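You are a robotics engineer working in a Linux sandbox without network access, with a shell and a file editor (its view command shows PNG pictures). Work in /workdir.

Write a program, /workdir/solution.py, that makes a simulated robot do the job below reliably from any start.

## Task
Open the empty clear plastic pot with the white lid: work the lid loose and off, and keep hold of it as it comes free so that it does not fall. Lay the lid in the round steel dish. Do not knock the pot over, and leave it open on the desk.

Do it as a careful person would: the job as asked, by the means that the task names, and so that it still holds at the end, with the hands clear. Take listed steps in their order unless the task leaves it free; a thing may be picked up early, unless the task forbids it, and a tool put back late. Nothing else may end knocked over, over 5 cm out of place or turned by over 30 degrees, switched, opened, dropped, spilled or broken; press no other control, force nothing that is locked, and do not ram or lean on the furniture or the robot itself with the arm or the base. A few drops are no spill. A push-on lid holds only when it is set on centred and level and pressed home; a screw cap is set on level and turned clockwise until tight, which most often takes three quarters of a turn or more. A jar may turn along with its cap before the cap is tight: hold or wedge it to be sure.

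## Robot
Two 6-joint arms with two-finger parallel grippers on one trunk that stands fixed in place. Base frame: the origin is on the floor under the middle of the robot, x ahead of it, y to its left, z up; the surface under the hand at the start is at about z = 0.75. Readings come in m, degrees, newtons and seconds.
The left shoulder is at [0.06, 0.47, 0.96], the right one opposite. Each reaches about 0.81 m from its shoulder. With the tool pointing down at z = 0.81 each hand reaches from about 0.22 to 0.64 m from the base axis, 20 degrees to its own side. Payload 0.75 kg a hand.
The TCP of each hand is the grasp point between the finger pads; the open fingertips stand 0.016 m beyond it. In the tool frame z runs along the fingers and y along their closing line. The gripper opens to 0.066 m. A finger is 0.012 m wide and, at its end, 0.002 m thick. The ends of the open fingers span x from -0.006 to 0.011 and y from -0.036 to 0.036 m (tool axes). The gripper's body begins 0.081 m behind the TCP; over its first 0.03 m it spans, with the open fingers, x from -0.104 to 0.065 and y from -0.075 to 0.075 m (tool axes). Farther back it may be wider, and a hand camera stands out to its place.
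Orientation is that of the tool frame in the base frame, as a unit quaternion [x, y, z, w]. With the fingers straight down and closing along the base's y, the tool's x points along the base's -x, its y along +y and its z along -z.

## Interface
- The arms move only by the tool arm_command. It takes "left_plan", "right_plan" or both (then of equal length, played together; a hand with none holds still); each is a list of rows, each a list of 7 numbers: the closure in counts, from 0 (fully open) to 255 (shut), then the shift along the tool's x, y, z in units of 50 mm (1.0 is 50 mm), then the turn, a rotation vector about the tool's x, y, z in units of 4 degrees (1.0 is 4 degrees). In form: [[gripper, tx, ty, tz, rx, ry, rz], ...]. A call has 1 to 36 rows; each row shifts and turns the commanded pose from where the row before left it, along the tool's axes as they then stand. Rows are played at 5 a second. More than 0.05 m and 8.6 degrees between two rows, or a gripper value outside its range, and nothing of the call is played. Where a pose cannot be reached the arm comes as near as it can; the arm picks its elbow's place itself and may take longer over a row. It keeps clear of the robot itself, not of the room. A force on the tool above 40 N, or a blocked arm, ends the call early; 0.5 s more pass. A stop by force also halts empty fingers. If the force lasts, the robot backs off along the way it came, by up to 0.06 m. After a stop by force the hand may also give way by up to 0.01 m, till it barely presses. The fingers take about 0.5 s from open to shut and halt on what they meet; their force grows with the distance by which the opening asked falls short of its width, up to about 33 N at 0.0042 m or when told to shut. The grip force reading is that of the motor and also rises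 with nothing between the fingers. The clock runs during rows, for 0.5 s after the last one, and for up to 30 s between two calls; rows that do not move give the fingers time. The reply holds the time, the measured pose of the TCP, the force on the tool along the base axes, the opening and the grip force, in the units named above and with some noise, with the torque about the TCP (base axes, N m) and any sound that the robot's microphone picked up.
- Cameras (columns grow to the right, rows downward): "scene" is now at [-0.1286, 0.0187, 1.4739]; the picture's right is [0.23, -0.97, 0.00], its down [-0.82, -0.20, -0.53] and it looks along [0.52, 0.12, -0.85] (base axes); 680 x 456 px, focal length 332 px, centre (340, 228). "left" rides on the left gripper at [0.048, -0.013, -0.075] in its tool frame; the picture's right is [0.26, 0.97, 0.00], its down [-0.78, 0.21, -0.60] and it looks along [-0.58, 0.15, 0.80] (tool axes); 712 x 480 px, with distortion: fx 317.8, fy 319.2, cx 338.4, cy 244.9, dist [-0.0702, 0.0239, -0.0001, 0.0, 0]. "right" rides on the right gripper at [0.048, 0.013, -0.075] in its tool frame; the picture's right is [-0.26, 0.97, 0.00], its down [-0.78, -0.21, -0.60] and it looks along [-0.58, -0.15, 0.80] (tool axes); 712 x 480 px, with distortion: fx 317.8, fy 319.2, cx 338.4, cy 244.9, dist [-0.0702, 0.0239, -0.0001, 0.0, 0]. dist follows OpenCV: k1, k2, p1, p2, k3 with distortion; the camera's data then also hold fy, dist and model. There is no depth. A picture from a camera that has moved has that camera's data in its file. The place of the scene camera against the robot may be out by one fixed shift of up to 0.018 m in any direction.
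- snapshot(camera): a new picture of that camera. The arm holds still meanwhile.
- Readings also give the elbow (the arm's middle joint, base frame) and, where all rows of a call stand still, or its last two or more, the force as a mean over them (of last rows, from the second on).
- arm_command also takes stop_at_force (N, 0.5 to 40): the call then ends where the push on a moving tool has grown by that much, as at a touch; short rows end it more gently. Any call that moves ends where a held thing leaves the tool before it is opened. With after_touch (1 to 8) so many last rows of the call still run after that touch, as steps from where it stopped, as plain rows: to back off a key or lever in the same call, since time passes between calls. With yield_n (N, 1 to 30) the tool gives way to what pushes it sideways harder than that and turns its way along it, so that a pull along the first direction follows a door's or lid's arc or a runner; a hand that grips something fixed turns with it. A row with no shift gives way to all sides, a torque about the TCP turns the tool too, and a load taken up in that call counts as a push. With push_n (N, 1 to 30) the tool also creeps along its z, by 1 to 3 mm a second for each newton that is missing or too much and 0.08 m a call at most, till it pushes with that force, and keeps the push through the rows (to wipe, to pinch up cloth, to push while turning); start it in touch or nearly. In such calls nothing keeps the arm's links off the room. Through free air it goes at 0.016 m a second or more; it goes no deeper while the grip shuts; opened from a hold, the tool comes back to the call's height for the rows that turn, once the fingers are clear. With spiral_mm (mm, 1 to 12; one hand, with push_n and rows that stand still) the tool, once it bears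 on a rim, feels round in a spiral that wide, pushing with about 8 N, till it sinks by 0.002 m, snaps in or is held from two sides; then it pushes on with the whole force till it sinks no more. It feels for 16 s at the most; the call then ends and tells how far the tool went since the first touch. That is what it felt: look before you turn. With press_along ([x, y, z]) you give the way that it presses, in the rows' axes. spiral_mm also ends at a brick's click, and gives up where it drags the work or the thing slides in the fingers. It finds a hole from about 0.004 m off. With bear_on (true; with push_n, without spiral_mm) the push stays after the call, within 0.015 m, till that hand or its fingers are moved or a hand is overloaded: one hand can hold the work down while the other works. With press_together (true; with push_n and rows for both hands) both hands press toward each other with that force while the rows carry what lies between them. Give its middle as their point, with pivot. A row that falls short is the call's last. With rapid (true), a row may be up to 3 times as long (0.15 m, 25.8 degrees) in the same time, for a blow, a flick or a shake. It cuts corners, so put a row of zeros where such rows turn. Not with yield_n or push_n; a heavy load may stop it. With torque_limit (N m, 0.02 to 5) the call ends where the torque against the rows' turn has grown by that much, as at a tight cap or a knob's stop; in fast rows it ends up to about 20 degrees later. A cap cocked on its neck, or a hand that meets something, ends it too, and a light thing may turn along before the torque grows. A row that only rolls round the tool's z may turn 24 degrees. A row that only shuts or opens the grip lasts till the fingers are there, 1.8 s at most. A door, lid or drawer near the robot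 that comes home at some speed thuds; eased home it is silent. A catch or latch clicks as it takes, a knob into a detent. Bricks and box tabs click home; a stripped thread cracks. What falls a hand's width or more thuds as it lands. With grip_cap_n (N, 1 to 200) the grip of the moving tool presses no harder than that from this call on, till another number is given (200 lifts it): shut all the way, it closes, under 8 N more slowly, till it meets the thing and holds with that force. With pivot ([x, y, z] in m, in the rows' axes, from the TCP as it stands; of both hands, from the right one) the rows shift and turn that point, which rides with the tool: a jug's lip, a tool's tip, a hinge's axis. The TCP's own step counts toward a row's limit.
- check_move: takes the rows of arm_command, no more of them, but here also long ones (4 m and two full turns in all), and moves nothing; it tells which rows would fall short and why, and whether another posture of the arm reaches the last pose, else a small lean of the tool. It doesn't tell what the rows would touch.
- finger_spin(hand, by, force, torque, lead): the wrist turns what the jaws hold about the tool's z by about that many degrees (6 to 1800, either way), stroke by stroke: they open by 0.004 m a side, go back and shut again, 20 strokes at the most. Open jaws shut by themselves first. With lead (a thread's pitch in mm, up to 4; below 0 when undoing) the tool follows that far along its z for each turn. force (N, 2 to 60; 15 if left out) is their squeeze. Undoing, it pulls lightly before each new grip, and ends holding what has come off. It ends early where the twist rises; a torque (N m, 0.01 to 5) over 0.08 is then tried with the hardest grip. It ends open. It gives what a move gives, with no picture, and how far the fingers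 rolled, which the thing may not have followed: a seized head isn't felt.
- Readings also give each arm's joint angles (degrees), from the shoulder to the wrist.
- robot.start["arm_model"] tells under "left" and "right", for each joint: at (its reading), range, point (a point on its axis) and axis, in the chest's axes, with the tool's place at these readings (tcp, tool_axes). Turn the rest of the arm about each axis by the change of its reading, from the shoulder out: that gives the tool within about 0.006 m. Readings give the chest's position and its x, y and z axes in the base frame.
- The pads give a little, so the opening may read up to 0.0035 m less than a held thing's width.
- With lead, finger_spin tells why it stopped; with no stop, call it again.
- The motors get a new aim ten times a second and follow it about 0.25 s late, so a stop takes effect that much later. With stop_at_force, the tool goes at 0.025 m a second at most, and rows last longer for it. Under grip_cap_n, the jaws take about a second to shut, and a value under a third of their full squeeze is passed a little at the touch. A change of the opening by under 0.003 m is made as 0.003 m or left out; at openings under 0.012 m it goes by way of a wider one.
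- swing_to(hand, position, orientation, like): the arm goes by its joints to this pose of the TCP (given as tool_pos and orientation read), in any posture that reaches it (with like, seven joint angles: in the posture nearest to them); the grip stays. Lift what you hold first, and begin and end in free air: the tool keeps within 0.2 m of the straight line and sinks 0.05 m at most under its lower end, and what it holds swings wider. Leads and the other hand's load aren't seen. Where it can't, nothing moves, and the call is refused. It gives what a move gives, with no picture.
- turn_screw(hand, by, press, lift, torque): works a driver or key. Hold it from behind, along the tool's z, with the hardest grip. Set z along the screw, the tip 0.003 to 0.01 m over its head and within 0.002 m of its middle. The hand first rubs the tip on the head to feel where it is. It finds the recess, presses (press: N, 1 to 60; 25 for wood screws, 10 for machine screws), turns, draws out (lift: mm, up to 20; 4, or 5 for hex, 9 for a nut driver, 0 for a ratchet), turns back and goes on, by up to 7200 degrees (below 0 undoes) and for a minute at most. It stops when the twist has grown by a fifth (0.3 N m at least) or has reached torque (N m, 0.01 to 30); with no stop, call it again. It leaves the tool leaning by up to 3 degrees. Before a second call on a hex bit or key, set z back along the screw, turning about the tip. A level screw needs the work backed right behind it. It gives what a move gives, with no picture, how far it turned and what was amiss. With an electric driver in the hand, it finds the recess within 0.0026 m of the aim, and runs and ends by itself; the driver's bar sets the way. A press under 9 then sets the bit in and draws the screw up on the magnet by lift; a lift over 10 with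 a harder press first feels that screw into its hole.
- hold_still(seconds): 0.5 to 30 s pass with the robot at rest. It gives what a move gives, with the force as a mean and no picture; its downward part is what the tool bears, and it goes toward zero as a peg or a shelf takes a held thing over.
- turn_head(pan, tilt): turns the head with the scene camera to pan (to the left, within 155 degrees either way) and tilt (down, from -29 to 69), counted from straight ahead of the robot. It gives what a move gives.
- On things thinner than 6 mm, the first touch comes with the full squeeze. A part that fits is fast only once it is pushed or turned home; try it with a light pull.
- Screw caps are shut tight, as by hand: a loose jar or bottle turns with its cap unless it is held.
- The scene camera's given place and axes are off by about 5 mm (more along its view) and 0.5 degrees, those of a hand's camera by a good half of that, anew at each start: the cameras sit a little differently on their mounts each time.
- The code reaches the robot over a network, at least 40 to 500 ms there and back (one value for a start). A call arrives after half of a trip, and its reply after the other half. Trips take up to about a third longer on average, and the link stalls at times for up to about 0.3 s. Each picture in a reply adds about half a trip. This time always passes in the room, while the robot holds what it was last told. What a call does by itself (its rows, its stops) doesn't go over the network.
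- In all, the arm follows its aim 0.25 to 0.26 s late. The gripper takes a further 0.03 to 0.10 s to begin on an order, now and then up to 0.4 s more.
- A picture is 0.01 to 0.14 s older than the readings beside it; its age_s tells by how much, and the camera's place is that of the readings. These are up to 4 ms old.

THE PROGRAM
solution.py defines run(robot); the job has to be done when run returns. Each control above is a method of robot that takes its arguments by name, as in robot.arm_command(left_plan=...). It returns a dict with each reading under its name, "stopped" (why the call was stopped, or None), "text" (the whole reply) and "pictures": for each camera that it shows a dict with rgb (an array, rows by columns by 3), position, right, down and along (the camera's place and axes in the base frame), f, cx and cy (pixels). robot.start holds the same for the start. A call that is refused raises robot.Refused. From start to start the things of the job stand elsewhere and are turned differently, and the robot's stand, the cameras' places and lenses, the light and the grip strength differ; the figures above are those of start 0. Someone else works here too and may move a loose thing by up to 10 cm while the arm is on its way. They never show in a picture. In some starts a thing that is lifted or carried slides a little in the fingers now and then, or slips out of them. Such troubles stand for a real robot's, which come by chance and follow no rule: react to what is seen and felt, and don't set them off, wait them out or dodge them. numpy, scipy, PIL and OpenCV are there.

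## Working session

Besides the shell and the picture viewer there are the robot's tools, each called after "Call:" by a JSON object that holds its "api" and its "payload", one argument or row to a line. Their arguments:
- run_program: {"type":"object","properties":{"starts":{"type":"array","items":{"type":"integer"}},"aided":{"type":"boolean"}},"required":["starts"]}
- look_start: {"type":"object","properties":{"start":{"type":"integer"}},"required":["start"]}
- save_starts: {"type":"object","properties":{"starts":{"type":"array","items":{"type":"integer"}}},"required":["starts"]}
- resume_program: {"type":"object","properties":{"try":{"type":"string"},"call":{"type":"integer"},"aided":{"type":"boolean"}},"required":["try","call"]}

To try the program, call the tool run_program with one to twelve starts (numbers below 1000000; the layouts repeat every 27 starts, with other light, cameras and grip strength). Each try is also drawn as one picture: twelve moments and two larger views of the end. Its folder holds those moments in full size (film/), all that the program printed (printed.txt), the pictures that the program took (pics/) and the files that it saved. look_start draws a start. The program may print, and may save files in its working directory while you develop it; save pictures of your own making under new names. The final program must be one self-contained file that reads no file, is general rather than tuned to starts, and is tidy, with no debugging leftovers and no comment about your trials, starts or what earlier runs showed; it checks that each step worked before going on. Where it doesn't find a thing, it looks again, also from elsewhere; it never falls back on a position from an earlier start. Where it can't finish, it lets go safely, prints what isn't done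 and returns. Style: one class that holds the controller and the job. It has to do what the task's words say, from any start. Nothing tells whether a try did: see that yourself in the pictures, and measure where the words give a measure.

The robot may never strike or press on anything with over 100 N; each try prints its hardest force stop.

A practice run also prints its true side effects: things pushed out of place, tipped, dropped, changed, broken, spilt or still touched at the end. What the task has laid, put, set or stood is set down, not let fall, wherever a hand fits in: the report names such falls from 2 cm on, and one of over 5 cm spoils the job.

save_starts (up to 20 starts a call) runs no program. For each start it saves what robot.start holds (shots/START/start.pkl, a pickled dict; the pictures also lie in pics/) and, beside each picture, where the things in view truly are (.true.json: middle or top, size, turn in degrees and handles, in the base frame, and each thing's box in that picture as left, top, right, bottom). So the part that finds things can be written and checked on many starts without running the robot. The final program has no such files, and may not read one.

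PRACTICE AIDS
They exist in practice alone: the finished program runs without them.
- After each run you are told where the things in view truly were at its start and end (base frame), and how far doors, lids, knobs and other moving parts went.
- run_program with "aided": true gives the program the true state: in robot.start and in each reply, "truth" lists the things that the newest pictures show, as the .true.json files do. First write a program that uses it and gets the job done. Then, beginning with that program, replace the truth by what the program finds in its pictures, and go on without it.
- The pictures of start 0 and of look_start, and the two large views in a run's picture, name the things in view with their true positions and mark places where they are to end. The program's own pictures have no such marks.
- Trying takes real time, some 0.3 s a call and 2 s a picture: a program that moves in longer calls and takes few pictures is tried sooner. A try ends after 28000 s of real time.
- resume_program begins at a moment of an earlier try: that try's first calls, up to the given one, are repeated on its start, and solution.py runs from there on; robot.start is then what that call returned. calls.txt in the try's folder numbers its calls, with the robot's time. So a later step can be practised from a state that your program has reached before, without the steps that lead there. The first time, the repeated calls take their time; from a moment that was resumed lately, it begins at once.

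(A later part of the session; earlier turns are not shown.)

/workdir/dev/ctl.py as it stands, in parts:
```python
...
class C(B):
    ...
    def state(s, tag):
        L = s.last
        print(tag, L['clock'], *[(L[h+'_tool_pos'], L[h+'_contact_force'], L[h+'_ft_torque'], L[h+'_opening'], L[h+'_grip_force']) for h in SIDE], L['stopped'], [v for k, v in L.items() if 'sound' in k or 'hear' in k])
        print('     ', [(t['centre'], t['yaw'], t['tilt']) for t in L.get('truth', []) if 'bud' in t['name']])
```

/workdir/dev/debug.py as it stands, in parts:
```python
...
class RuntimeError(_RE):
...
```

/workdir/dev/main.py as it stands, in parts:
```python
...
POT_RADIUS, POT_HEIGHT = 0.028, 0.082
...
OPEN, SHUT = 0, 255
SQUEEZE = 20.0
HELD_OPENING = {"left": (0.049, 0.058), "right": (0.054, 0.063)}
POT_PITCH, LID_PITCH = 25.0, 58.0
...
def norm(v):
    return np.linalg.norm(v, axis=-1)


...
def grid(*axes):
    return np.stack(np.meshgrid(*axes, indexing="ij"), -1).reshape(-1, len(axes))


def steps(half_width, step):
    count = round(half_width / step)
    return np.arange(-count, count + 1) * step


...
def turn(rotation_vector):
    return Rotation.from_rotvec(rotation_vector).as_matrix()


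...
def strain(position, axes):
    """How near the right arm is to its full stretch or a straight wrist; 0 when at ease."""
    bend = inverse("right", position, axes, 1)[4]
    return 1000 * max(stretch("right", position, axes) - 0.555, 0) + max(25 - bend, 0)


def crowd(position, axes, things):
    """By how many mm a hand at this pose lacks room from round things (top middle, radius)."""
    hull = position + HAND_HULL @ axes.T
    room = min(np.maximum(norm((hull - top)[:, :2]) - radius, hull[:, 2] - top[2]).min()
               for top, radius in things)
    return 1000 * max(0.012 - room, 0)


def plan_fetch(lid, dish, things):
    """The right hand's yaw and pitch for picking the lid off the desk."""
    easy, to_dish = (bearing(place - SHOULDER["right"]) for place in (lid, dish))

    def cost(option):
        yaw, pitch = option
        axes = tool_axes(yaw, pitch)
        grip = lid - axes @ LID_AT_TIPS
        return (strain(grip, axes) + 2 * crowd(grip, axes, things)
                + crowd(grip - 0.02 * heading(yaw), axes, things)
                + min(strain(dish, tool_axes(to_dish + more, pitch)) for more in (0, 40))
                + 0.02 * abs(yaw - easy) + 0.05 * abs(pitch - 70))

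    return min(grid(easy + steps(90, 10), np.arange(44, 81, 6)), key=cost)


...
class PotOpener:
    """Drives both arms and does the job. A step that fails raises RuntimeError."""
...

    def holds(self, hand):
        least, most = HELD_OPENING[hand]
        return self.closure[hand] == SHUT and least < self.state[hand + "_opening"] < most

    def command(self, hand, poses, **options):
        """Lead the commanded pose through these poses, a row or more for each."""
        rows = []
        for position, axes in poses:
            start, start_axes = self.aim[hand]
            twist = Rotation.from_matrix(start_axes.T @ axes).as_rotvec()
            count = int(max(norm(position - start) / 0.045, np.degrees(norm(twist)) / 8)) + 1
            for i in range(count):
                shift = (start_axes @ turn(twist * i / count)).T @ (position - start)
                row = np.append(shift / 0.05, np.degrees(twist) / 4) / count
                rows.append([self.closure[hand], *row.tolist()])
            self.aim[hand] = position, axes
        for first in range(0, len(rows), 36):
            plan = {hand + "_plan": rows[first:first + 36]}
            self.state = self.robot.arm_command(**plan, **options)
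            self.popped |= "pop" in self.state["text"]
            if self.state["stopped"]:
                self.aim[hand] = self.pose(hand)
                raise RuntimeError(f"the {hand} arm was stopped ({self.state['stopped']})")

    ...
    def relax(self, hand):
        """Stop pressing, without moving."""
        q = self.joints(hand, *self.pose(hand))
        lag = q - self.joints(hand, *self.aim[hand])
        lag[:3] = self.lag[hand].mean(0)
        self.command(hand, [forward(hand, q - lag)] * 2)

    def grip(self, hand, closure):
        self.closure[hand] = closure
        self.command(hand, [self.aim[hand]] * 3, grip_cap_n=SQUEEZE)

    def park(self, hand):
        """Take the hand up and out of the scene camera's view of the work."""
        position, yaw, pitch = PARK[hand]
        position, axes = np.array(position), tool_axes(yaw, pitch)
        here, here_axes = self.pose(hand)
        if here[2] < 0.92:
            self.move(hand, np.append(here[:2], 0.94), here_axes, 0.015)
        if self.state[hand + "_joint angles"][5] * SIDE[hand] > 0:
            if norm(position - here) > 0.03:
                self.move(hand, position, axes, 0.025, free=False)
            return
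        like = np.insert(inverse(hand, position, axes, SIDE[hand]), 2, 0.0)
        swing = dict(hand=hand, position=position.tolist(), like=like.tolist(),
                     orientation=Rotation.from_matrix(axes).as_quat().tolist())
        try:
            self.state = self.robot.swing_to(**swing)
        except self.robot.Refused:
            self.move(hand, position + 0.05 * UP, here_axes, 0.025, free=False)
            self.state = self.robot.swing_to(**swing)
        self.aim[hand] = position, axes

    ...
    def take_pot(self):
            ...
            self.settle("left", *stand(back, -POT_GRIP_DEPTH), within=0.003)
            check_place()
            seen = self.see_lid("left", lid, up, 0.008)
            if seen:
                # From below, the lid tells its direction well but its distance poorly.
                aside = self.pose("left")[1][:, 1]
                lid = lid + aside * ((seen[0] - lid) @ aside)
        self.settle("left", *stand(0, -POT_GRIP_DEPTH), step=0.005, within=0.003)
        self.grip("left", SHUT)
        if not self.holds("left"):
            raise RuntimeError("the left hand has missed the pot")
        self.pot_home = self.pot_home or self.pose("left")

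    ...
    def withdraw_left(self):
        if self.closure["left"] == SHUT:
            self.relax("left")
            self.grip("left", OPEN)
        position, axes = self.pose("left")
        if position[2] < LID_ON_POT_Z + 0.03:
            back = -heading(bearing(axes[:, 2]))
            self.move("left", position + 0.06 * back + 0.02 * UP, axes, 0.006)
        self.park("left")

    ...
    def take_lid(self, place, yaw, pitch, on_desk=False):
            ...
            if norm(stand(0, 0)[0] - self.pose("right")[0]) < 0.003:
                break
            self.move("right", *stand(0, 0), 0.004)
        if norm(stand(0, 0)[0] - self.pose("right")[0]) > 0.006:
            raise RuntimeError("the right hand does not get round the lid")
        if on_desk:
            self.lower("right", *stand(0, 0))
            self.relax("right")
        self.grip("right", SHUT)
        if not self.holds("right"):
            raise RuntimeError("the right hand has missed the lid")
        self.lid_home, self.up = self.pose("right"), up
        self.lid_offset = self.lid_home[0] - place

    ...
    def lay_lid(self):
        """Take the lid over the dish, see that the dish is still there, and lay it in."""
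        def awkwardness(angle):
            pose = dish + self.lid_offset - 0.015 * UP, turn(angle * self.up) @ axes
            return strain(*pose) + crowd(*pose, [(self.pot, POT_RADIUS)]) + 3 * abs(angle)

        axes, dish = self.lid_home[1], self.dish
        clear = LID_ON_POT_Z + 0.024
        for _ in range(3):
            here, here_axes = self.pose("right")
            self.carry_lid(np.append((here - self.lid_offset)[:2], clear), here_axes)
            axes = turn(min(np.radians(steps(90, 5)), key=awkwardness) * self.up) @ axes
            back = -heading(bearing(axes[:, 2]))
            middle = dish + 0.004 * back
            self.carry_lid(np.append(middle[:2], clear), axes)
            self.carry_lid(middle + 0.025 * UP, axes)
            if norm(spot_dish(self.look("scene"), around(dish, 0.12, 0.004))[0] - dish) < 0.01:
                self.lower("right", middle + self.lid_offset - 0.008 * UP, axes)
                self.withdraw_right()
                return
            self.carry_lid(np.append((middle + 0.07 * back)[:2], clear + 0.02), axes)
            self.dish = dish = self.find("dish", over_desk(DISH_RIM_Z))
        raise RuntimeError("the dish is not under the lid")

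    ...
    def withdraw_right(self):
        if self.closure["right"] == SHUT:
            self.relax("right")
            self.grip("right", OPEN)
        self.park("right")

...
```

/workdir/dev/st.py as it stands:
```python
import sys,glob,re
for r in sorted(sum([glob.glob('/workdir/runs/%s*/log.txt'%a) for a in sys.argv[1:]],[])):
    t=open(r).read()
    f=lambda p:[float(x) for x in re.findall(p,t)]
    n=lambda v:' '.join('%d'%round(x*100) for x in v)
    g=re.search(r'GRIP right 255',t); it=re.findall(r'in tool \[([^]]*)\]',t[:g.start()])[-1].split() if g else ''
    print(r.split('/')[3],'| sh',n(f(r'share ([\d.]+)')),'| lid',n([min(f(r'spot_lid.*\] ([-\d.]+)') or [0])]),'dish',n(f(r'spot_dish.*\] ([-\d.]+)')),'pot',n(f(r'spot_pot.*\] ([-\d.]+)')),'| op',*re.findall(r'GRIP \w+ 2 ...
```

Call:
{"api": "run_program", "payload": {
  "starts": [1020,1021,1022,1023,1024,1025]
}}

```text
start 1020: the program ran to its end; ended at 131 s after 67 calls; force stops 0; side effects: none; picture: runs/013_start1020/film.png
truly, at the start (base frame, m): cotton bud pot middle [0.409, 0.184, 0.791], turned -82.0 degrees; dish top [0.462, -0.087, 0.764], turned 59.0 degrees; steel parts dish middle [0.462, -0.087, 0.771], turned 59.0 degrees; bud pot lid middle [0.409, 0.184, 0.831], turned -82.0 degrees; returned memory module middle [0.635, 0.405, 0.752], turned -76.0 degrees; screwdriver bit middle [0.607, -0.027, 0.759], turned to 0.0 degrees (shut 0.0, open 360.0); dust brush middle [0.592, 0.236, 0.755], turned -79.0 degrees; tighten key middle [0.615, 0.026, 0.77], slid to -0.0 (shut 0.0, open 0.002); spare memory module middle [0.655, 0.34, 0.752], turned -109.0 degrees; unscrew key middle [0.619, 0.047, 0.77], slid to -0.0 (shut 0.0, open 0.002);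 electric screwdriver middle [0.621, 0.059, 0.759], turned -99.0 degrees; red solid state drive middle [0.65, -0.115, 0.753], turned 104.0 degrees; paste spreader middle [0.675, 0.22, 0.754], turned -106.0 degrees; control key middle [0.685, -0.266, 0.77], slid to -0.0 (shut 0.0, open 0.003); paste pot lid middle [0.81, 0.37, 0.773], turned -90.0 degrees
truly, at the end (base frame, m): cotton bud pot middle [0.41, 0.18, 0.791], turned -83.0 degrees; dish top [0.462, -0.087, 0.764], turned 59.0 degrees; dust brush middle [0.592, 0.236, 0.755], turned -79.0 degrees; returned memory module middle [0.635, 0.405, 0.752], turned -76.0 degrees; spare memory module middle [0.655, 0.34, 0.752], turned -109.0 degrees; upper memory module middle [0.435, -0.569, 0.846], turned -95.0 degrees; lower memory module middle [0.434, -0.579, 0.843], turned -95.0 degrees; bud pot lid middle [0.459, -0.086, 0.768], turned -98.0 degrees; steel parts dish middle [0.462, -0.087, 0.771], turned 59.0 degrees; power supply middle [0.553, -0.454, 0.775], turned -137.0 degrees; paste spreader middle [0.675, 0.22, 0.754], turned -106.0 degrees; mainboard middle [0.466, -0.6, 0.801], turned -95.0 degrees; wide flex cable middle [0.394, -0.658, 0.843], turned to 0.0 degrees (shut -60.0, open 60.0); electric screwdriver middle [0.621, 0.059, 0.759], turned -99.0 degrees; unscrew key middle [0.619, 0.047, 0.77], slid to -0.0 (shut 0.0, open 0.002); menu key middle [0.687, -0.29, 0.77], slid to -0.0 (shut 0.0, open 0.003)
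truly, parts that move: screwdriver bit turns from 0 (shut) to 360 (open) degrees: 0 at the start, 0 to 0 on the way, 0 at the end; tighten key slides from 0 (shut) to 2 (open) mm: -0 at the start, -0 to -0 on the way, -0 at the end; unscrew key slides from 0 (shut) to 2 (open) mm: -0 at the start, -0 to -0 on the way, -0 at the end; control key slides from 0 (shut) to 3 (open) mm: -0 at the start, -0 to -0 on the way, -0 at the end; short flex cable turns from -60 (shut) to 60 (open) degrees: -0 at the start, -0 to -0 on the way, -0 at the end; aerial lead turns from -60 (shut) to 60 (open) degrees: -0.1 at the start, -0.1 to -0.1 on the way, -0.1 at the end; menu key slides from 0 (shut) to 3 (open) mm: -0 at the start, -0 to -0 on the way, -0 at the end; alt key slides from 0 (shut) to 3 (open) mm: -0 at the start, -0 to -0 on the way, -0 at the end
Done: the lid lies in the dish and the pot stands open.

start 1021: the program ran to its end; ended at 122 s after 66 calls; force stops 0; side effects: none; picture: runs/013_start1021/film.png
truly, at the start (base frame, m): cotton bud pot middle [0.513, 0.147, 0.791], turned 6.0 degrees; dish top [0.464, -0.033, 0.764], turned -34.0 degrees; bud pot lid middle [0.513, 0.147, 0.831], turned 6.0 degrees; steel parts dish middle [0.464, -0.033, 0.771], turned -34.0 degrees; dust brush middle [0.642, 0.236, 0.755], turned -79.0 degrees; screwdriver bit middle [0.657, -0.027, 0.759], turned to 0.0 degrees (shut 0.0, open 360.0); tighten key middle [0.665, 0.026, 0.77], slid to -0.0 (shut 0.0, open 0.002); unscrew key middle [0.669, 0.047, 0.77], slid to -0.0 (shut 0.0, open 0.002); electric screwdriver middle [0.671, 0.059, 0.759], turned -99.0 degrees; red solid state drive middle [0.7, -0.115, 0.753], turned 104.0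 degrees; paste spreader middle [0.725, 0.22, 0.754], turned -106.0 degrees; spare memory module middle [0.705, 0.34, 0.752], turned -109.0 degrees
truly, at the end (base frame, m): cotton bud pot middle [0.515, 0.145, 0.791], turned 6.0 degrees; dish top [0.464, -0.033, 0.764], turned -34.0 degrees; dust brush middle [0.642, 0.236, 0.755], turned -79.0 degrees; upper memory module middle [0.485, -0.569, 0.846], turned -95.0 degrees; returned memory module middle [0.685, 0.405, 0.752], turned -76.0 degrees; lower memory module middle [0.484, -0.579, 0.843], turned -95.0 degrees; spare memory module middle [0.705, 0.34, 0.752], turned -109.0 degrees; bud pot lid middle [0.46, -0.039, 0.768], turned -23.0 degrees; power supply middle [0.603, -0.454, 0.775], turned -137.0 degrees; paste spreader middle [0.725, 0.22, 0.754], turned -106.0 degrees; steel parts dish middle [0.464, -0.033, 0.771], turned -34.0 degrees; mainboard middle [0.516, -0.6, 0.801], turned -95.0 degrees; wide flex cable middle [0.444, -0.658, 0.843], turned to 0.0 degrees (shut -60.0, open 60.0); electric screwdriver middle [0.671, 0.059, 0.759], turned -99.0 degrees; unscrew key middle [0.669, 0.047, 0.77], slid to -0.0 (shut 0.0, open 0.002)
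truly, parts that move: screwdriver bit turns from 0 (shut) to 360 (open) degrees: 0 at the start, 0 to 0 on the way, 0 at the end; tighten key slides from 0 (shut) to 2 (open) mm: -0 at the start, -0 to -0 on the way, -0 at the end; unscrew key slides from 0 (shut) to 2 (open) mm: -0 at the start, -0 to -0 on the way, -0 at the end; short flex cable turns from -60 (shut) to 60 (open) degrees: -0 at the start, -0 to -0 on the way, -0 at the end; aerial lead turns from -60 (shut) to 60 (open) degrees: -0.1 at the start, -0.1 to -0.1 on the way, -0.1 at the end; long flex cable turns from -60 (shut) to 60 (open) degrees: 0.1 at the start, 0.1 to 0.1 on the way, 0.1 at the end; wide flex cable turns from -60 (shut) to 60 (open) degrees: 0 at the start, 0 to 0 on the way, 0 at the end; test key slides from 0 (shut) to 2 (open) mm: -0 at the start, -0 to -0 on the way, -0 at the end
Done: the lid lies in the dish and the pot stands open.

start 1022: the program ran to its end; ended at 124 s after 68 calls; force stops 0; side effects: none; picture: runs/013_start1022/film.png
truly, at the start (base frame, m): cotton bud pot middle [0.522, 0.036, 0.791], turned 164.0 degrees; dish top [0.439, -0.141, 0.764], turned 178.0 degrees; steel parts dish middle [0.439, -0.141, 0.771], turned 178.0 degrees; bud pot lid middle [0.522, 0.036, 0.831], turned 164.0 degrees; red solid state drive middle [0.65, -0.115, 0.753], turned 104.0 degrees; unscrew key middle [0.619, 0.047, 0.77], slid to -0.0 (shut 0.0, open 0.002); electric screwdriver middle [0.621, 0.059, 0.759], turned -99.0 degrees; dust brush middle [0.592, 0.236, 0.755], turned -79.0 degrees; control key middle [0.685, -0.266, 0.77], slid to -0.0 (shut 0.0, open 0.003); short flex cable middle [0.421, -0.528, 0.84], turned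 to -0.0 degrees (shut -60.0, open 60.0); menu key middle [0.687, -0.29, 0.77], slid to -0.0 (shut 0.0, open 0.003); aerial lead middle [0.406, -0.53, 0.83], turned to -0.1 degrees (shut -60.0, open 60.0); power supply middle [0.553, -0.454, 0.775], turned -137.0 degrees; alt key middle [0.688, -0.314, 0.77], slid to -0.0 (shut 0.0, open 0.003); shift key middle [0.705, -0.275, 0.771], slid to -0.0 (shut 0.0, open 0.003); z key middle [0.706, -0.305, 0.771], slid to -0.0 (shut 0.0, open 0.003)
truly, at the end (base frame, m): cotton bud pot middle [0.525, 0.033, 0.791], turned 163.0 degrees; dish top [0.439, -0.141, 0.764], turned 178.0 degrees; dust brush middle [0.592, 0.236, 0.755], turned -79.0 degrees; bud pot lid middle [0.436, -0.146, 0.768], turned 143.0 degrees; returned memory module middle [0.635, 0.405, 0.752], turned -76.0 degrees; steel parts dish middle [0.439, -0.141, 0.771], turned 178.0 degrees; spare memory module middle [0.655, 0.34, 0.752], turned -109.0 degrees; upper memory module middle [0.435, -0.569, 0.846], turned -95.0 degrees; lower memory module middle [0.434, -0.579, 0.843], turned -95.0 degrees; power supply middle [0.553, -0.454, 0.775], turned -137.0 degrees; paste spreader middle [0.675, 0.22, 0.754], turned -106.0 degrees; mainboard middle [0.466, -0.6, 0.801], turned -95.0 degrees; electric screwdriver middle [0.621, 0.059, 0.759], turned -99.0 degrees; unscrew key middle [0.619, 0.047, 0.77], slid to -0.0 (shut 0.0, open 0.002); menu key middle [0.687, -0.29, 0.77], slid to -0.0 (shut 0.0, open 0.003); control key middle [0.685, -0.266, 0.77], slid to -0.0 (shut 0.0, open 0.003)
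truly, parts that move: unscrew key slides from 0 (shut) to 2 (open) mm: -0 at the start, -0 to -0 on the way, -0 at the end; control key slides from 0 (shut) to 3 (open) mm: -0 at the start, -0 to -0 on the way, -0 at the end; short flex cable turns from -60 (shut) to 60 (open) degrees: -0 at the start, -0 to -0 on the way, -0 at the end; menu key slides from 0 (shut) to 3 (open) mm: -0 at the start, -0 to -0 on the way, -0 at the end; aerial lead turns from -60 (shut) to 60 (open) degrees: -0.1 at the start, -0.1 to -0.1 on the way, -0.1 at the end; alt key slides from 0 (shut) to 3 (open) mm: -0 at the start, -0 to -0 on the way, -0 at the end; shift key slides from 0 (shut) to 3 (open) mm: -0 at the start, -0 to -0 on the way, -0 at the end; z key slides from 0 (shut) to 3 (open) mm: -0 at the start, -0 to -0 on the way, -0 at the end
Done: the lid lies in the dish and the pot stands open.

start 1023: the program ran to its end; ended at 105 s after 67 calls; force stops 0; side effects: none; picture: runs/013_start1023/film.png
truly, at the start (base frame, m): cotton bud pot middle [0.344, 0.205, 0.791], turned -58.0 degrees; dish top [0.403, -0.141, 0.764], turned -171.0 degrees; bud pot lid middle [0.344, 0.205, 0.831], turned -58.0 degrees; steel parts dish middle [0.403, -0.141, 0.771], turned -171.0 degrees; dust brush middle [0.592, 0.236, 0.755], turned -79.0 degrees; screwdriver bit middle [0.607, -0.027, 0.759], turned to 0.0 degrees (shut 0.0, open 360.0); tighten key middle [0.615, 0.026, 0.77], slid to -0.0 (shut 0.0, open 0.002); unscrew key middle [0.619, 0.047, 0.77], slid to -0.0 (shut 0.0, open 0.002)
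truly, at the end (base frame, m): cotton bud pot middle [0.348, 0.203, 0.791], turned -59.0 degrees; dish top [0.403, -0.141, 0.764], turned -171.0 degrees; dust brush middle [0.592, 0.236, 0.755], turned -79.0 degrees; bud pot lid middle [0.408, -0.136, 0.768], turned -71.0 degrees; steel parts dish middle [0.403, -0.141, 0.771], turned -171.0 degrees; returned memory module middle [0.635, 0.405, 0.752], turned -76.0 degrees; spare memory module middle [0.655, 0.34, 0.752], turned -109.0 degrees; upper memory module middle [0.435, -0.569, 0.846], turned -95.0 degrees; lower memory module middle [0.434, -0.579, 0.843], turned -95.0 degrees; paste spreader middle [0.675, 0.22, 0.754], turned -106.0 degrees; power supply middle [0.553, -0.454, 0.775], turned -137.0 degrees; mainboard middle [0.466, -0.6, 0.801], turned -95.0 degrees; electric screwdriver middle [0.621, 0.059, 0.759], turned -99.0 degrees; unscrew key middle [0.619, 0.047, 0.77], slid to -0.0 (shut 0.0, open 0.002); menu key middle [0.687, -0.29, 0.77], slid to -0.0 (shut 0.0, open 0.003); tighten key middle [0.615, 0.026, 0.77], slid to -0.0 (shut 0.0, open 0.002)
truly, parts that move: screwdriver bit turns from 0 (shut) to 360 (open) degrees: 0 at the start, 0 to 0 on the way, 0 at the end; tighten key slides from 0 (shut) to 2 (open) mm: -0 at the start, -0 to -0 on the way, -0 at the end; unscrew key slides from 0 (shut) to 2 (open) mm: -0 at the start, -0 to -0 on the way, -0 at the end; short flex cable turns from -60 (shut) to 60 (open) degrees: -0 at the start, -0 to -0 on the way, -0 at the end; aerial lead turns from -60 (shut) to 60 (open) degrees: -0.1 at the start, -0.1 to -0.1 on the way, -0.1 at the end; upper front memory clip turns from 0 (shut) to 10 (open) degrees: 0 at the start, 0 to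 0 on the way, 0 at the end; lower front memory clip turns from 0 (shut) to 10 (open) degrees: 0 at the start, 0 to 0 on the way, 0 at the end; brass cooler screw turns from 0 (shut) to 1080 (open) degrees: 0 at the start, 0 to 0 on the way, 0 at the end
Done: the lid lies in the dish and the pot stands open.

start 1024: the program ran to its end; ended at 97 s after 56 calls; force stops 0; side effects: none; picture: runs/013_start1024/film.png
truly, at the start (base frame, m): cotton bud pot middle [0.436, 0.052, 0.791], turned 55.0 degrees; dish top [0.458, -0.12, 0.764], turned -110.0 degrees; bud pot lid middle [0.436, 0.052, 0.831], turned 55.0 degrees; steel parts dish middle [0.458, -0.12, 0.771], turned -110.0 degrees; dust brush middle [0.592, 0.236, 0.755], turned -79.0 degrees; unscrew key middle [0.619, 0.047, 0.77], slid to -0.0 (shut 0.0, open 0.002); tighten key middle [0.615, 0.026, 0.77], slid to -0.0 (shut 0.0, open 0.002); electric screwdriver middle [0.621, 0.059, 0.759], turned -99.0 degrees; screwdriver bit middle [0.607, -0.027, 0.759], turned to 0.0 degrees (shut 0.0, open 360.0)
truly, at the end (base frame, m): cotton bud pot middle [0.438, 0.047, 0.791], turned 55.0 degrees; dish top [0.458, -0.12, 0.764], turned -110.0 degrees; dust brush middle [0.592, 0.236, 0.755], turned -79.0 degrees; returned memory module middle [0.635, 0.405, 0.752], turned -76.0 degrees; upper memory module middle [0.435, -0.569, 0.846], turned -95.0 degrees; bud pot lid middle [0.455, -0.121, 0.768], turned 60.0 degrees; spare memory module middle [0.655, 0.34, 0.752], turned -109.0 degrees; lower memory module middle [0.434, -0.579, 0.843], turned -95.0 degrees; steel parts dish middle [0.458, -0.12, 0.771], turned -110.0 degrees; power supply middle [0.553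, -0.454, 0.775], turned -137.0 degrees; paste spreader middle [0.675, 0.22, 0.754], turned -106.0 degrees; long flex cable middle [0.368, -0.632, 0.833], turned to 0.1 degrees (shut -60.0, open 60.0); mainboard middle [0.466, -0.6, 0.801], turned -95.0 degrees; wide flex cable middle [0.394, -0.658, 0.843], turned to 0.0 degrees (shut -60.0, open 60.0); electric screwdriver middle [0.621, 0.059, 0.759], turned -99.0 degrees; menu key middle [0.687, -0.29, 0.77], slid to -0.0 (shut 0.0, open 0.003)
truly, parts that move: unscrew key slides from 0 (shut) to 2 (open) mm: -0 at the start, -0 to -0 on the way, -0 at the end; tighten key slides from 0 (shut) to 2 (open) mm: -0 at the start, -0 to -0 on the way, -0 at the end; screwdriver bit turns from 0 (shut) to 360 (open) degrees: 0 at the start, 0 to 0 on the way, 0 at the end; short flex cable turns from -60 (shut) to 60 (open) degrees: -0 at the start, -0 to -0 on the way, -0 at the end; aerial lead turns from -60 (shut) to 60 (open) degrees: -0.1 at the start, -0.1 to -0.1 on the way, -0.1 at the end; upper front memory clip turns from 0 (shut) to 10 (open) degrees: 0 at the start, 0 to 0 on the way, 0 at the end; lower front memory clip turns from 0 (shut) to 10 (open) degrees: 0 at the start, 0 to 0 on the way, 0 at the end; brass cooler screw turns from 0 (shut) to 1080 (open) degrees: 0 at the start, 0 to 0 on the way, 0 at the end
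Done: the lid lies in the dish and the pot stands open.

start 1025: the program ran to its end; ended at 134 s after 69 calls; force stops 0; side effects: none; picture: runs/013_start1025/film.png
truly, at the start (base frame, m): cotton bud pot middle [0.495, 0.091, 0.791], turned -91.0 degrees; dish top [0.394, -0.082, 0.764], turned 41.0 degrees; bud pot lid middle [0.495, 0.091, 0.831], turned -91.0 degrees; steel parts dish middle [0.394, -0.082, 0.771], turned 41.0 degrees; dust brush middle [0.592, 0.286, 0.755], turned -79.0 degrees; electric screwdriver middle [0.621, 0.109, 0.759], turned -99.0 degrees; paste spreader middle [0.675, 0.27, 0.754], turned -106.0 degrees; short flex cable middle [0.421, -0.478, 0.84], turned to -0.0 degrees (shut -60.0, open 60.0); spare memory module middle [0.655, 0.39, 0.752], turned -109.0 degrees; aerial lead middle [0.406, -0.48, 0.83], turned to -0.1 degrees (shut -60.0, open 60.0); red solid state drive middle [0.65, -0.065, 0.753], turned 104.0 degrees; returned memory module middle [0.635, 0.455, 0.752], turned -76.0 degrees; power supply middle [0.553, -0.404, 0.775], turned -137.0 degrees; control key middle [0.685, -0.216, 0.77], slid to -0.0 (shut 0.0, open 0.003); upper front memory clip middle [0.399, -0.519, 0.846], turned to 0.0 degrees (shut 0.0, open 10.0); test key middle [0.773, 0.22, 0.786], slid to -0.0 (shut 0.0, open 0.002)
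truly, at the end (base frame, m): cotton bud pot middle [0.496, 0.087, 0.791], turned -91.0 degrees; dish top [0.394, -0.082, 0.764], turned 41.0 degrees; short flex cable middle [0.421, -0.478, 0.84], turned to -0.0 degrees (shut -60.0, open 60.0); upper memory module middle [0.435, -0.519, 0.846], turned -95.0 degrees; dust brush middle [0.592, 0.286, 0.755], turned -79.0 degrees; lower memory module middle [0.434, -0.529, 0.843], turned -95.0 degrees; spare memory module middle [0.655, 0.39, 0.752], turned -109.0 degrees; returned memory module middle [0.635, 0.455, 0.752], turned -76.0 degrees; power supply middle [0.553, -0.404, 0.775], turned -137.0 degrees; bud pot lid middle [0.392, -0.078, 0.768], turned -102.0 degrees; mainboard middle [0.466, -0.55, 0.801], turned -95.0 degrees; steel parts dish middle [0.394, -0.082, 0.771], turned 41.0 degrees; paste spreader middle [0.675, 0.27, 0.754], turned -106.0 degrees; electric screwdriver middle [0.621, 0.109, 0.759], turned -99.0 degrees; unscrew key middle [0.619, 0.097, 0.77], slid to -0.0 (shut 0.0, open 0.002); tighten key middle [0.615, 0.076, 0.77], slid to -0.0 (shut 0.0, open 0.002)
truly, parts that move: short flex cable turns from -60 (shut) to 60 (open) degrees: -0 at the start, -0 to -0 on the way, -0 at the end; aerial lead turns from -60 (shut) to 60 (open) degrees: -0.1 at the start, -0.1 to -0.1 on the way, -0.1 at the end; control key slides from 0 (shut) to 3 (open) mm: -0 at the start, -0 to -0 on the way, -0 at the end; upper front memory clip turns from 0 (shut) to 10 (open) degrees: 0 at the start, 0 to 0 on the way, 0 at the end; test key slides from 0 (shut) to 2 (open) mm: -0 at the start, -0 to -0 on the way, -0 at the end; lower front memory clip turns from 0 (shut) to 10 (open) degrees: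 0 at the start, 0 to 0 on the way, 0 at the end; brass cooler screw turns from 0 (shut) to 1080 (open) degrees: 0 at the start, 0 to 0 on the way, 0 at the end; copper cooler screw turns from 0 (shut) to 1080 (open) degrees: 0 at the start, 0 to 0 on the way, 0 at the end
Done: the lid lies in the dish and the pot stands open.
```

```bash
cd /workdir && python3 dev/st.py 012 013
```

```text
012_start1014 | sh 100 92 81 77 100 100 91 92 | lid 67 dish 61 60 45 66 pot 87 | op 529 601 seat 4.2 0.7 8.3 | tilt -1 snd 'pop'
012_start1015 | sh 100 95 89 84 98 98 90 91 | lid 67 dish 71 70 50 66 pot 88 | op 525 605 seat 1. -1.2 9.7 | tilt -1 snd 'pop'
012_start1016 | sh 100 89 86 84 97 97 92 90 | lid 66 dish 61 61 47 62 pot 83 | op 542 597 seat 3.1 -0.3 6.2 | tilt -1 snd 'pop'
012_start1017 | sh 100 94 87 85 100 98 90 92 | lid 65 dish 63 62 44 60 pot 85 | op 546 596 seat 3.5 0.9 8.3 | tilt -1 snd 'pop'
012_start1018 | sh 100 91 85 85 98 99 88 91 | lid 69 dish 73 72 48 69 pot 92 | op 528 603 seat 2.1 -1. 6.5 | tilt -1 snd 'pop'
012_start1019 | sh 100 93 86 84 99 97 92 92 | lid 69 dish 69 68 45 68 pot 81 | op 532 597 seat 3.2 0.3 8. | tilt -1 snd 'pop'
013_start1020 | sh 100 92 93 90 100 97 84 89 | lid 68 dish 62 62 50 61 pot 96 | op 542 601 seat 3.9 1.8 8.2 | tilt -1 snd 'pop'
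013_start1021 | sh 96 91 83 80 100 96 87 87 | lid 65 dish 64 64 44 64 pot 87 | op 54 597 seat 4.9 2. 6.6 | tilt -1 snd 'pop'
013_start1022 | sh 97 96 90 82 100 99 95 92 | lid 62 dish 62 61 49 63 pot 88 | op 538 606 seat 4.4 -1.8 7.7 | tilt -1 snd 'pop'
013_start1023 | sh 99 93 86 81 93 92 82 92 | lid 69 dish 65 64 53 66 pot 90 | op 52 601 seat 4.9 1.3 8.3 | tilt -1 snd 'pop'
013_start1024 | sh 81 83 77 82 100 96 94 92 | lid 66 dish 63 64 50 61 pot 94 | op 538 607 seat 3.7 -0.2 7.5 | tilt -1 snd 'pop'
013_start1025 | sh 96 88 92 90 100 99 87 91 | lid 66 dish 65 66 53 68 pot 80 | op 539 607 seat 1.7 -1.5 6.5 | tilt -1 snd 'pop'
```

```bash
cd /workdir && cp dev/main.py dev/main_v2.py && cat > dev/ed.py <<'E'
s=open('/workdir/dev/main.py').read()
def rep(a,b):
    global s
    assert s.count(a)==1,(a,s.count(a))
    s=s.replace(a,b)
def between(a,b,new):
    global s
    i=s.index(a); j=s.index(b,i); s=s[:i]+new+s[j:]
def save(): open('/workdir/dev/main.py','w').write(s)
E
python3 - <<'E'
exec(open('dev/ed.py').read())
between('    def holds(','    def command(','''    def holds(self, hand):
        return self.closure[hand] == SHUT and self.state[hand + "_opening"] > 0.03

''')
rep('''    def park(self''','''    def seize(self, hand, thing):
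        self.grip(hand, SHUT)
        least, most = HELD_OPENING[thing]
        if not least < self.state[hand + "_opening"] < most:
            self.grip(hand, OPEN)
            raise RuntimeError(f"the {hand} hand has missed the {thing}")

    def release(self, hand):
        if self.closure[hand] == SHUT:
            self.relax(hand)
            self.grip(hand, OPEN)

    def park(self''')
rep('{"left": (0.049, 0.058), "right": (0.054, 0.063)}','{"pot": (0.049, 0.058), "lid": (0.056, 0.064)}')
rep('''        self.grip("left", SHUT)
        if not self.holds("left"):
            raise RuntimeError("the left hand has missed the pot")
''','''        self.seize("left", "pot")
''')
rep('''        self.grip("right", SHUT)
        if not self.holds("right"):
            raise RuntimeError("the right hand has missed the lid")
''','''        self.seize("right", "lid")
''')
rep('''        if self.closure["left"] == SHUT:
            self.relax("left")
            self.grip("left", OPEN)
''','''        self.release("left")
''')
rep('''        if self.closure["right"] == SHUT:
            self.relax("right")
            self.grip("right", OPEN)
''','''        self.release("right")
''')
rep('''def plan_fetch(''','''def plan_laying(position, axes, up, pot):
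    """These axes of the right hand, turned and if need be leant back to reach into the dish."""
    def posed(option):
        swivel, lean = np.radians(option)
        return turn(swivel * up) @ turn(-lean * axes[:, 1]) @ axes

    def cost(option):
        pose = position, posed(option)
        return strain(*pose) + crowd(*pose, [(pot, POT_RADIUS)]) + np.abs(option) @ [0.05, 1]

    return posed(min(grid(steps(90, 5), np.arange(0, 21, 4)), key=cost))


def plan_fetch(''')
between('        def awkwardness(angle):','        axes, dish = self.lid_home','')
rep('''        axes, dish = self.lid_home[1], self.dish
''','''        dish = self.dish
''')
rep('''            axes = turn(min(np.radians(steps(90, 5)), key=awkwardness) * self.up) @ axes
''','''            axes = plan_laying(dish + self.lid_offset, self.lid_home[1], self.up, self.pot)
''')
save()
E
cat > dev/faults.py <<'E'

# ======== fault injection (practice only)
_run0 = run
def run(robot):
    key = [t for t in robot.start['truth'] if 'bud' in t['name']][0]['centre'][0]
    kind, arg = FAULTS[round(key*1000)]; print('FAULT', kind, arg); done = []
    cmd0, find0, back0 = PotOpener.command, PotOpener.find, PotOpener.put_pot_back
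    def command(s, h, poses, **o):
        far = norm((poses[-1][0] - s.aim[h][0])[:2]) > 0.04
        hit = {'lid': h == 'right' and s.lid_is_off and far, 'pop': h == 'right' and s.popped,
               'pot': h == 'left' and far, 'pot2': h == 'left' and far and s.lid_is_off}.get(kind)
        if hit and s.holds(h) and not done:
            done.append(1); k = [i for i, p in enumerate(poses) if norm((p[0] - s.aim[h][0])[:2]) >= arg][0]
            cmd0(s, h, poses[:k+1])
            s.state = s.robot.arm_command(**{h + '_plan': [[0, 0, 0, 0, 0, 0, 0]]*2})
            s.closure[h] = 0; p, R = s.aim[h]
            cmd0(s, h, [(p - R[:, 2]*(.055 if h == 'left' else .03), R)]*2); s.closure[h] = 255; cmd0(s, h, [s.aim[h]]*3)
            raise RuntimeError('injected loss')
        return cmd0(s, h, poses, **o)
    def find(s, thing, places):
        r = find0(s, thing, places)
        if kind == 'mvpot' and thing == 'lid' and not done or kind == 'mvdish' and thing == 'dish' and len(done) < 2:
            done.append(1); return r + arg
        return r
    def put_pot_back(s):
        if kind == 'stay': s.pot_home = s.pose('left')
        back0(s)
    PotOpener.command, PotOpener.find, PotOpener.put_pot_back = command, find, put_pot_back
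    _run0(robot)
E
cat > dev/bf.py <<'E'
# bf.py "{layout:(kind,arg),...}"  -> solution.py with faults
import sys,json,os
os.chdir('/workdir'); F={}
for k,v in eval(sys.argv[1]).items():
    x=[t for t in json.load(open(f'shots/{k%27}/pics/000_scene.true.json'))['things'] if 'bud' in t['name']][0]['centre'][0]
    assert round(x*1000) not in F; F[round(x*1000)]=v
open('solution.py','w').write(open('dev/main.py').read()+open('dev/debug.py').read()+'\nFAULTS=%r\n'%F+open('dev/faults.py').read())
E
python3 dev/bf.py "{9:('stay',0),14:('lid',.09),16:('lid',.10),4:('pop',0),6:('pot',.06)}"
```

```text
(no output)
```

Call:
{"api": "run_program", "payload": {
  "starts": [9,14,16,4,6],
  "aided": true
}}

```text
start 9: the program ran to its end; ended at 110 s after 64 calls; force stops 0; side effects: bud pot was pushed out of place; picture: runs/014_start9/film.png
truly, at the start (base frame, m): cotton bud pot middle [0.521, 0.23, 0.791], turned -113.0 degrees; dish top [0.539, -0.044, 0.764], turned 102.0 degrees; bud pot lid middle [0.521, 0.23, 0.831], turned -113.0 degrees; steel parts dish middle [0.539, -0.044, 0.771], turned 102.0 degrees; screwdriver bit middle [0.657, 0.023, 0.759], turned to 0.0 degrees (shut 0.0, open 360.0); tighten key middle [0.665, 0.076, 0.77], slid to -0.0 (shut 0.0, open 0.002); unscrew key middle [0.669, 0.097, 0.77], slid to -0.0 (shut 0.0, open 0.002); electric screwdriver middle [0.671, 0.109, 0.759], turned -99.0 degrees; dust brush middle [0.642, 0.286, 0.755], turned -79.0 degrees; red solid state drive middle [0.7, -0.065, 0.753], turned 104.0 degrees
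truly, at the end (base frame, m): cotton bud pot middle [0.405, 0.065, 0.791], turned -140.0 degrees; dish top [0.539, -0.044, 0.764], turned 102.0 degrees; short flex cable middle [0.471, -0.478, 0.84], turned to -0.0 degrees (shut -60.0, open 60.0); upper memory module middle [0.485, -0.519, 0.846], turned -95.0 degrees; dust brush middle [0.642, 0.286, 0.755], turned -79.0 degrees; lower memory module middle [0.484, -0.529, 0.843], turned -95.0 degrees; returned memory module middle [0.685, 0.455, 0.752], turned -76.0 degrees; spare memory module middle [0.705, 0.39, 0.752], turned -109.0 degrees; wide flex cable middle [0.444, -0.608, 0.843], turned to 0.0 degrees (shut -60.0, open 60.0); mainboard middle [0.516, -0.55, 0.801], turned -95.0 degrees; power supply middle [0.603, -0.404, 0.775], turned -137.0 degrees; paste spreader middle [0.725, 0.27, 0.754], turned -106.0 degrees; electric screwdriver middle [0.671, 0.109, 0.759], turned -99.0 degrees; unscrew key middle [0.669, 0.097, 0.77], slid to -0.0 (shut 0.0, open 0.002); bud pot lid middle [0.541, -0.051, 0.768], turned -156.0 degrees; tighten key middle [0.665, 0.076, 0.77], slid to -0.0 (shut 0.0, open 0.002)
truly, parts that move: screwdriver bit turns from 0 (shut) to 360 (open) degrees: 0 at the start, 0 to 0 on the way, 0 at the end; tighten key slides from 0 (shut) to 2 (open) mm: -0 at the start, -0 to -0 on the way, -0 at the end; unscrew key slides from 0 (shut) to 2 (open) mm: -0 at the start, -0 to -0 on the way, -0 at the end; short flex cable turns from -60 (shut) to 60 (open) degrees: -0 at the start, -0 to -0 on the way, -0 at the end; aerial lead turns from -60 (shut) to 60 (open) degrees: -0.1 at the start, -0.1 to -0.1 on the way, -0.1 at the end; test key slides from 0 (shut) to 2 (open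) mm: -0 at the start, -0 to -0 on the way, -0 at the end; wide flex cable turns from -60 (shut) to 60 (open) degrees: 0 at the start, 0 to 0 on the way, 0 at the end; control key slides from 0 (shut) to 3 (open) mm: -0 at the start, -0 to -0 on the way, -0 at the end
FAULT stay 0
Done: the lid lies in the dish and the pot stands open.

start 14: the program ran to its end; ended at 160 s after 98 calls; force stops 0; side effects: none; picture: runs/014_start14/film.png
truly, at the start (base frame, m): cotton bud pot middle [0.513, 0.148, 0.791], turned 91.0 degrees; dish top [0.479, -0.152, 0.764], turned 160.0 degrees; bud pot lid middle [0.513, 0.148, 0.831], turned 91.0 degrees; steel parts dish middle [0.479, -0.152, 0.771], turned 160.0 degrees; dust brush middle [0.642, 0.186, 0.755], turned -79.0 degrees; screwdriver bit middle [0.657, -0.077, 0.759], turned to 0.0 degrees (shut 0.0, open 360.0); tighten key middle [0.665, -0.024, 0.77], slid to -0.0 (shut 0.0, open 0.002); unscrew key middle [0.669, -0.003, 0.77], slid to -0.0 (shut 0.0, open 0.002); electric screwdriver middle [0.671, 0.009, 0.759], turned -99.0 degrees; spare memory module middle [0.705, 0.29, 0.752], turned -109.0 degrees; returned memory module middle [0.685, 0.355, 0.752], turned -76.0 degrees
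truly, at the end (base frame, m): cotton bud pot middle [0.514, 0.145, 0.791], turned 90.0 degrees; dish top [0.479, -0.152, 0.764], turned 160.0 degrees; bud pot lid middle [0.485, -0.154, 0.768], turned 63.0 degrees; steel parts dish middle [0.479, -0.152, 0.771], turned 160.0 degrees; returned memory module middle [0.685, 0.355, 0.752], turned -76.0 degrees; dust brush middle [0.642, 0.186, 0.755], turned -79.0 degrees; spare memory module middle [0.705, 0.29, 0.752], turned -109.0 degrees; upper memory module middle [0.485, -0.619, 0.846], turned -95.0 degrees; lower memory module middle [0.484, -0.629, 0.843], turned -95.0 degrees; power supply middle [0.603, -0.504, 0.775], turned -137.0 degrees; paste spreader middle [0.725, 0.17, 0.754], turned -106.0 degrees; mainboard middle [0.516, -0.65, 0.801], turned -95.0 degrees
truly, parts that move: screwdriver bit turns from 0 (shut) to 360 (open) degrees: 0 at the start, 0 to 0 on the way, 0 at the end; tighten key slides from 0 (shut) to 2 (open) mm: -0 at the start, -0 to -0 on the way, -0 at the end; unscrew key slides from 0 (shut) to 2 (open) mm: -0 at the start, -0 to -0 on the way, -0 at the end; short flex cable turns from -60 (shut) to 60 (open) degrees: -0 at the start, -0 to -0 on the way, -0 at the end; aerial lead turns from -60 (shut) to 60 (open) degrees: -0.1 at the start, -0.1 to -0.1 on the way, -0.1 at the end; upper front memory clip turns from 0 (shut) to 10 (open) degrees: 0 at the start, 0 to 0 on the way, 0 at the end; lower front memory clip turns from 0 (shut) to 10 (open) degrees: 0 at the start, 0 to 0 on the way, 0 at the end; brass cooler screw turns from 0 (shut) to 1080 (open) degrees: 0 at the start, 0 to 0 on the way, 0 at the end
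FAULT lid 0.09
Setback: injected loss.
Done: the lid lies in the dish and the pot stands open.

start 16: the program ran to its end; ended at 124 s after 112 calls; force stops 0; side effects: none; picture: runs/014_start16/film.png
truly, at the start (base frame, m): cotton bud pot middle [0.433, 0.197, 0.791], turned -150.0 degrees; dish top [0.37, -0.103, 0.764], turned 85.0 degrees; bud pot lid middle [0.433, 0.197, 0.831], turned -150.0 degrees; steel parts dish middle [0.37, -0.103, 0.771], turned 85.0 degrees; dust brush middle [0.592, 0.236, 0.755], turned -79.0 degrees; screwdriver bit middle [0.607, -0.027, 0.759], turned to 0.0 degrees (shut 0.0, open 360.0); tighten key middle [0.615, 0.026, 0.77], slid to -0.0 (shut 0.0, open 0.002); spare memory module middle [0.655, 0.34, 0.752], turned -109.0 degrees; returned memory module middle [0.635, 0.405, 0.752], turned -76.0 degrees; unscrew key middle [0.619, 0.047, 0.77], slid to -0.0 (shut 0.0, open 0.002); paste spreader middle [0.675, 0.22, 0.754], turned -106.0 degrees; red solid state drive middle [0.65, -0.115, 0.753], turned 104.0 degrees; electric screwdriver middle [0.621, 0.059, 0.759], turned -99.0 degrees
truly, at the end (base frame, m): cotton bud pot middle [0.437, 0.196, 0.791], turned -153.0 degrees; dish top [0.37, -0.103, 0.764], turned 85.0 degrees; dust brush middle [0.592, 0.236, 0.755], turned -79.0 degrees; returned memory module middle [0.635, 0.405, 0.752], turned -76.0 degrees; spare memory module middle [0.655, 0.34, 0.752], turned -109.0 degrees; upper memory module middle [0.435, -0.569, 0.846], turned -95.0 degrees; steel parts dish middle [0.37, -0.103, 0.771], turned 85.0 degrees; lower memory module middle [0.434, -0.579, 0.843], turned -95.0 degrees; paste spreader middle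 [0.675, 0.22, 0.754], turned -106.0 degrees; power supply middle [0.553, -0.454, 0.775], turned -137.0 degrees; bud pot lid middle [0.377, -0.013, 0.776], turned -174.0 degrees; mainboard middle [0.466, -0.6, 0.801], turned -95.0 degrees; electric screwdriver middle [0.621, 0.059, 0.759], turned -99.0 degrees; unscrew key middle [0.619, 0.047, 0.77], slid to -0.0 (shut 0.0, open 0.002); wide flex cable middle [0.394, -0.658, 0.843], turned to 0.0 degrees (shut -60.0, open 60.0); tighten key middle [0.615, 0.026, 0.77], slid to -0.0 (shut 0.0, open 0.002)
truly, parts that move: screwdriver bit turns from 0 (shut) to 360 (open) degrees: 0 at the start, 0 to 0 on the way, 0 at the end; tighten key slides from 0 (shut) to 2 (open) mm: -0 at the start, -0 to -0 on the way, -0 at the end; unscrew key slides from 0 (shut) to 2 (open) mm: -0 at the start, -0 to -0 on the way, -0 at the end; aerial lead turns from -60 (shut) to 60 (open) degrees: -0.1 at the start, -0.1 to -0.1 on the way, -0.1 at the end; long flex cable turns from -60 (shut) to 60 (open) degrees: 0.1 at the start, 0.1 to 0.1 on the way, 0.1 at the end; wide flex cable turns from -60 (shut) to 60 (open) degrees: 0 at the start, 0 to 0 on the way, 0 at the end; test key slides from 0 (shut) to 2 (open) mm: -0 at the start, -0 to -0 on the way, -0 at the end; control key slides from 0 (shut) to 3 (open) mm: -0 at the start, -0 to -0 on the way, -0 at the end
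FAULT lid 0.1
Setback: injected loss.
Setback: the lid is not to be seen as it should be.
Setback: the lid is not to be seen as it should be.
Setback: the lid is not to be seen as it should be.
Setback: the lid is not to be seen as it should be.
Setback: the lid is not to be seen as it should be.
Not done: the lid is not in the dish.

start 4: the program ran to its end; ended at 133 s after 89 calls; force stops 0; side effects: none; picture: runs/014_start4/film.png
truly, at the start (base frame, m): cotton bud pot middle [0.454, 0.116, 0.791], turned 19.0 degrees; dish top [0.464, -0.091, 0.764], turned -167.0 degrees; bud pot lid middle [0.454, 0.116, 0.831], turned 19.0 degrees; steel parts dish middle [0.464, -0.091, 0.771], turned -167.0 degrees; dust brush middle [0.642, 0.236, 0.755], turned -79.0 degrees; screwdriver bit middle [0.657, -0.027, 0.759], turned to 0.0 degrees (shut 0.0, open 360.0); tighten key middle [0.665, 0.026, 0.77], slid to -0.0 (shut 0.0, open 0.002); unscrew key middle [0.669, 0.047, 0.77], slid to -0.0 (shut 0.0, open 0.002)
truly, at the end (base frame, m): cotton bud pot middle [0.453, 0.115, 0.791], turned 19.0 degrees; dish top [0.464, -0.091, 0.764], turned -167.0 degrees; dust brush middle [0.642, 0.236, 0.755], turned -79.0 degrees; upper memory module middle [0.485, -0.569, 0.846], turned -95.0 degrees; returned memory module middle [0.685, 0.405, 0.752], turned -76.0 degrees; bud pot lid middle [0.464, -0.1, 0.768], turned 10.0 degrees; lower memory module middle [0.484, -0.579, 0.843], turned -95.0 degrees; spare memory module middle [0.705, 0.34, 0.752], turned -109.0 degrees; steel parts dish middle [0.464, -0.091, 0.771], turned -167.0 degrees; power supply middle [0.603, -0.454, 0.775], turned -137.0 degrees; paste spreader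 middle [0.725, 0.22, 0.754], turned -106.0 degrees; mainboard middle [0.516, -0.6, 0.801], turned -95.0 degrees; electric screwdriver middle [0.671, 0.059, 0.759], turned -99.0 degrees; unscrew key middle [0.669, 0.047, 0.77], slid to -0.0 (shut 0.0, open 0.002)
truly, parts that move: screwdriver bit turns from 0 (shut) to 360 (open) degrees: 0 at the start, 0 to 0 on the way, 0 at the end; tighten key slides from 0 (shut) to 2 (open) mm: -0 at the start, -0 to -0 on the way, -0 at the end; unscrew key slides from 0 (shut) to 2 (open) mm: -0 at the start, -0 to -0 on the way, -0 at the end; aerial lead turns from -60 (shut) to 60 (open) degrees: -0.1 at the start, -0.1 to -0.1 on the way, -0.1 at the end; upper front memory clip turns from 0 (shut) to 10 (open) degrees: 0 at the start, 0 to 0 on the way, 0 at the end; lower front memory clip turns from 0 (shut) to 10 (open) degrees: 0 at the start, 0 to 0 on the way, 0 at the end; copper cooler screw turns from 0 (shut) to 1080 (open) degrees: 0 at the start, 0 to 0 on the way, 0 at the end; short flex cable turns from -60 (shut) to 60 (open) degrees: -0 at the start, -0 to -0 on the way, -0 at the end
FAULT pop 0
Setback: injected loss.
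Done: the lid lies in the dish and the pot stands open.

start 6: the program ran to its end; ended at 142 s after 98 calls; force stops 0; side effects: none; picture: runs/014_start6/film.png
truly, at the start (base frame, m): cotton bud pot middle [0.545, 0.143, 0.791], turned 61.0 degrees; dish top [0.529, -0.061, 0.764], turned -62.0 degrees; bud pot lid middle [0.545, 0.143, 0.831], turned 61.0 degrees; steel parts dish middle [0.529, -0.061, 0.771], turned -62.0 degrees; dust brush middle [0.642, 0.236, 0.755], turned -79.0 degrees; screwdriver bit middle [0.657, -0.027, 0.759], turned to 0.0 degrees (shut 0.0, open 360.0); tighten key middle [0.665, 0.026, 0.77], slid to -0.0 (shut 0.0, open 0.002); unscrew key middle [0.669, 0.047, 0.77], slid to -0.0 (shut 0.0, open 0.002); electric screwdriver middle [0.671, 0.059, 0.759], turned -99.0 degrees; paste spreader middle [0.725, 0.22, 0.754], turned -106.0 degrees; red solid state drive middle [0.7, -0.115, 0.753], turned 104.0 degrees; spare memory module middle [0.705, 0.34, 0.752], turned -109.0 degrees
truly, at the end (base frame, m): cotton bud pot middle [0.546, 0.144, 0.791], turned 56.0 degrees; dish top [0.529, -0.061, 0.764], turned -62.0 degrees; dust brush middle [0.642, 0.236, 0.755], turned -79.0 degrees; upper memory module middle [0.485, -0.569, 0.846], turned -95.0 degrees; returned memory module middle [0.685, 0.405, 0.752], turned -76.0 degrees; lower memory module middle [0.484, -0.579, 0.843], turned -95.0 degrees; spare memory module middle [0.705, 0.34, 0.752], turned -109.0 degrees; power supply middle [0.603, -0.454, 0.775], turned -137.0 degrees; bud pot lid middle [0.533, -0.066, 0.768], turned 27.0 degrees; paste spreader middle [0.725, 0.22, 0.754], turned -106.0 degrees; steel parts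 dish middle [0.529, -0.061, 0.771], turned -62.0 degrees; mainboard middle [0.516, -0.6, 0.801], turned -95.0 degrees; electric screwdriver middle [0.671, 0.059, 0.759], turned -99.0 degrees; unscrew key middle [0.669, 0.047, 0.77], slid to -0.0 (shut 0.0, open 0.002)
truly, parts that move: screwdriver bit turns from 0 (shut) to 360 (open) degrees: 0 at the start, 0 to 0 on the way, 0 at the end; tighten key slides from 0 (shut) to 2 (open) mm: -0 at the start, -0 to -0 on the way, -0 at the end; unscrew key slides from 0 (shut) to 2 (open) mm: -0 at the start, -0 to -0 on the way, -0 at the end; short flex cable turns from -60 (shut) to 60 (open) degrees: -0 at the start, -0 to -0 on the way, -0 at the end; aerial lead turns from -60 (shut) to 60 (open) degrees: -0.1 at the start, -0.1 to -0.1 on the way, -0.1 at the end; test key slides from 0 (shut) to 2 (open) mm: -0 at the start, -0 to -0 on the way, -0 at the end; control key slides from 0 (shut) to 3 (open) mm: -0 at the start, -0 to -0 on the way, -0 at the end; shift key slides from 0 (shut) to 3 (open) mm: -0 at the start, -0 to -0 on the way, -0 at the end
FAULT pot 0.06
Setback: injected loss.
Done: the lid lies in the dish and the pot stands open.
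```

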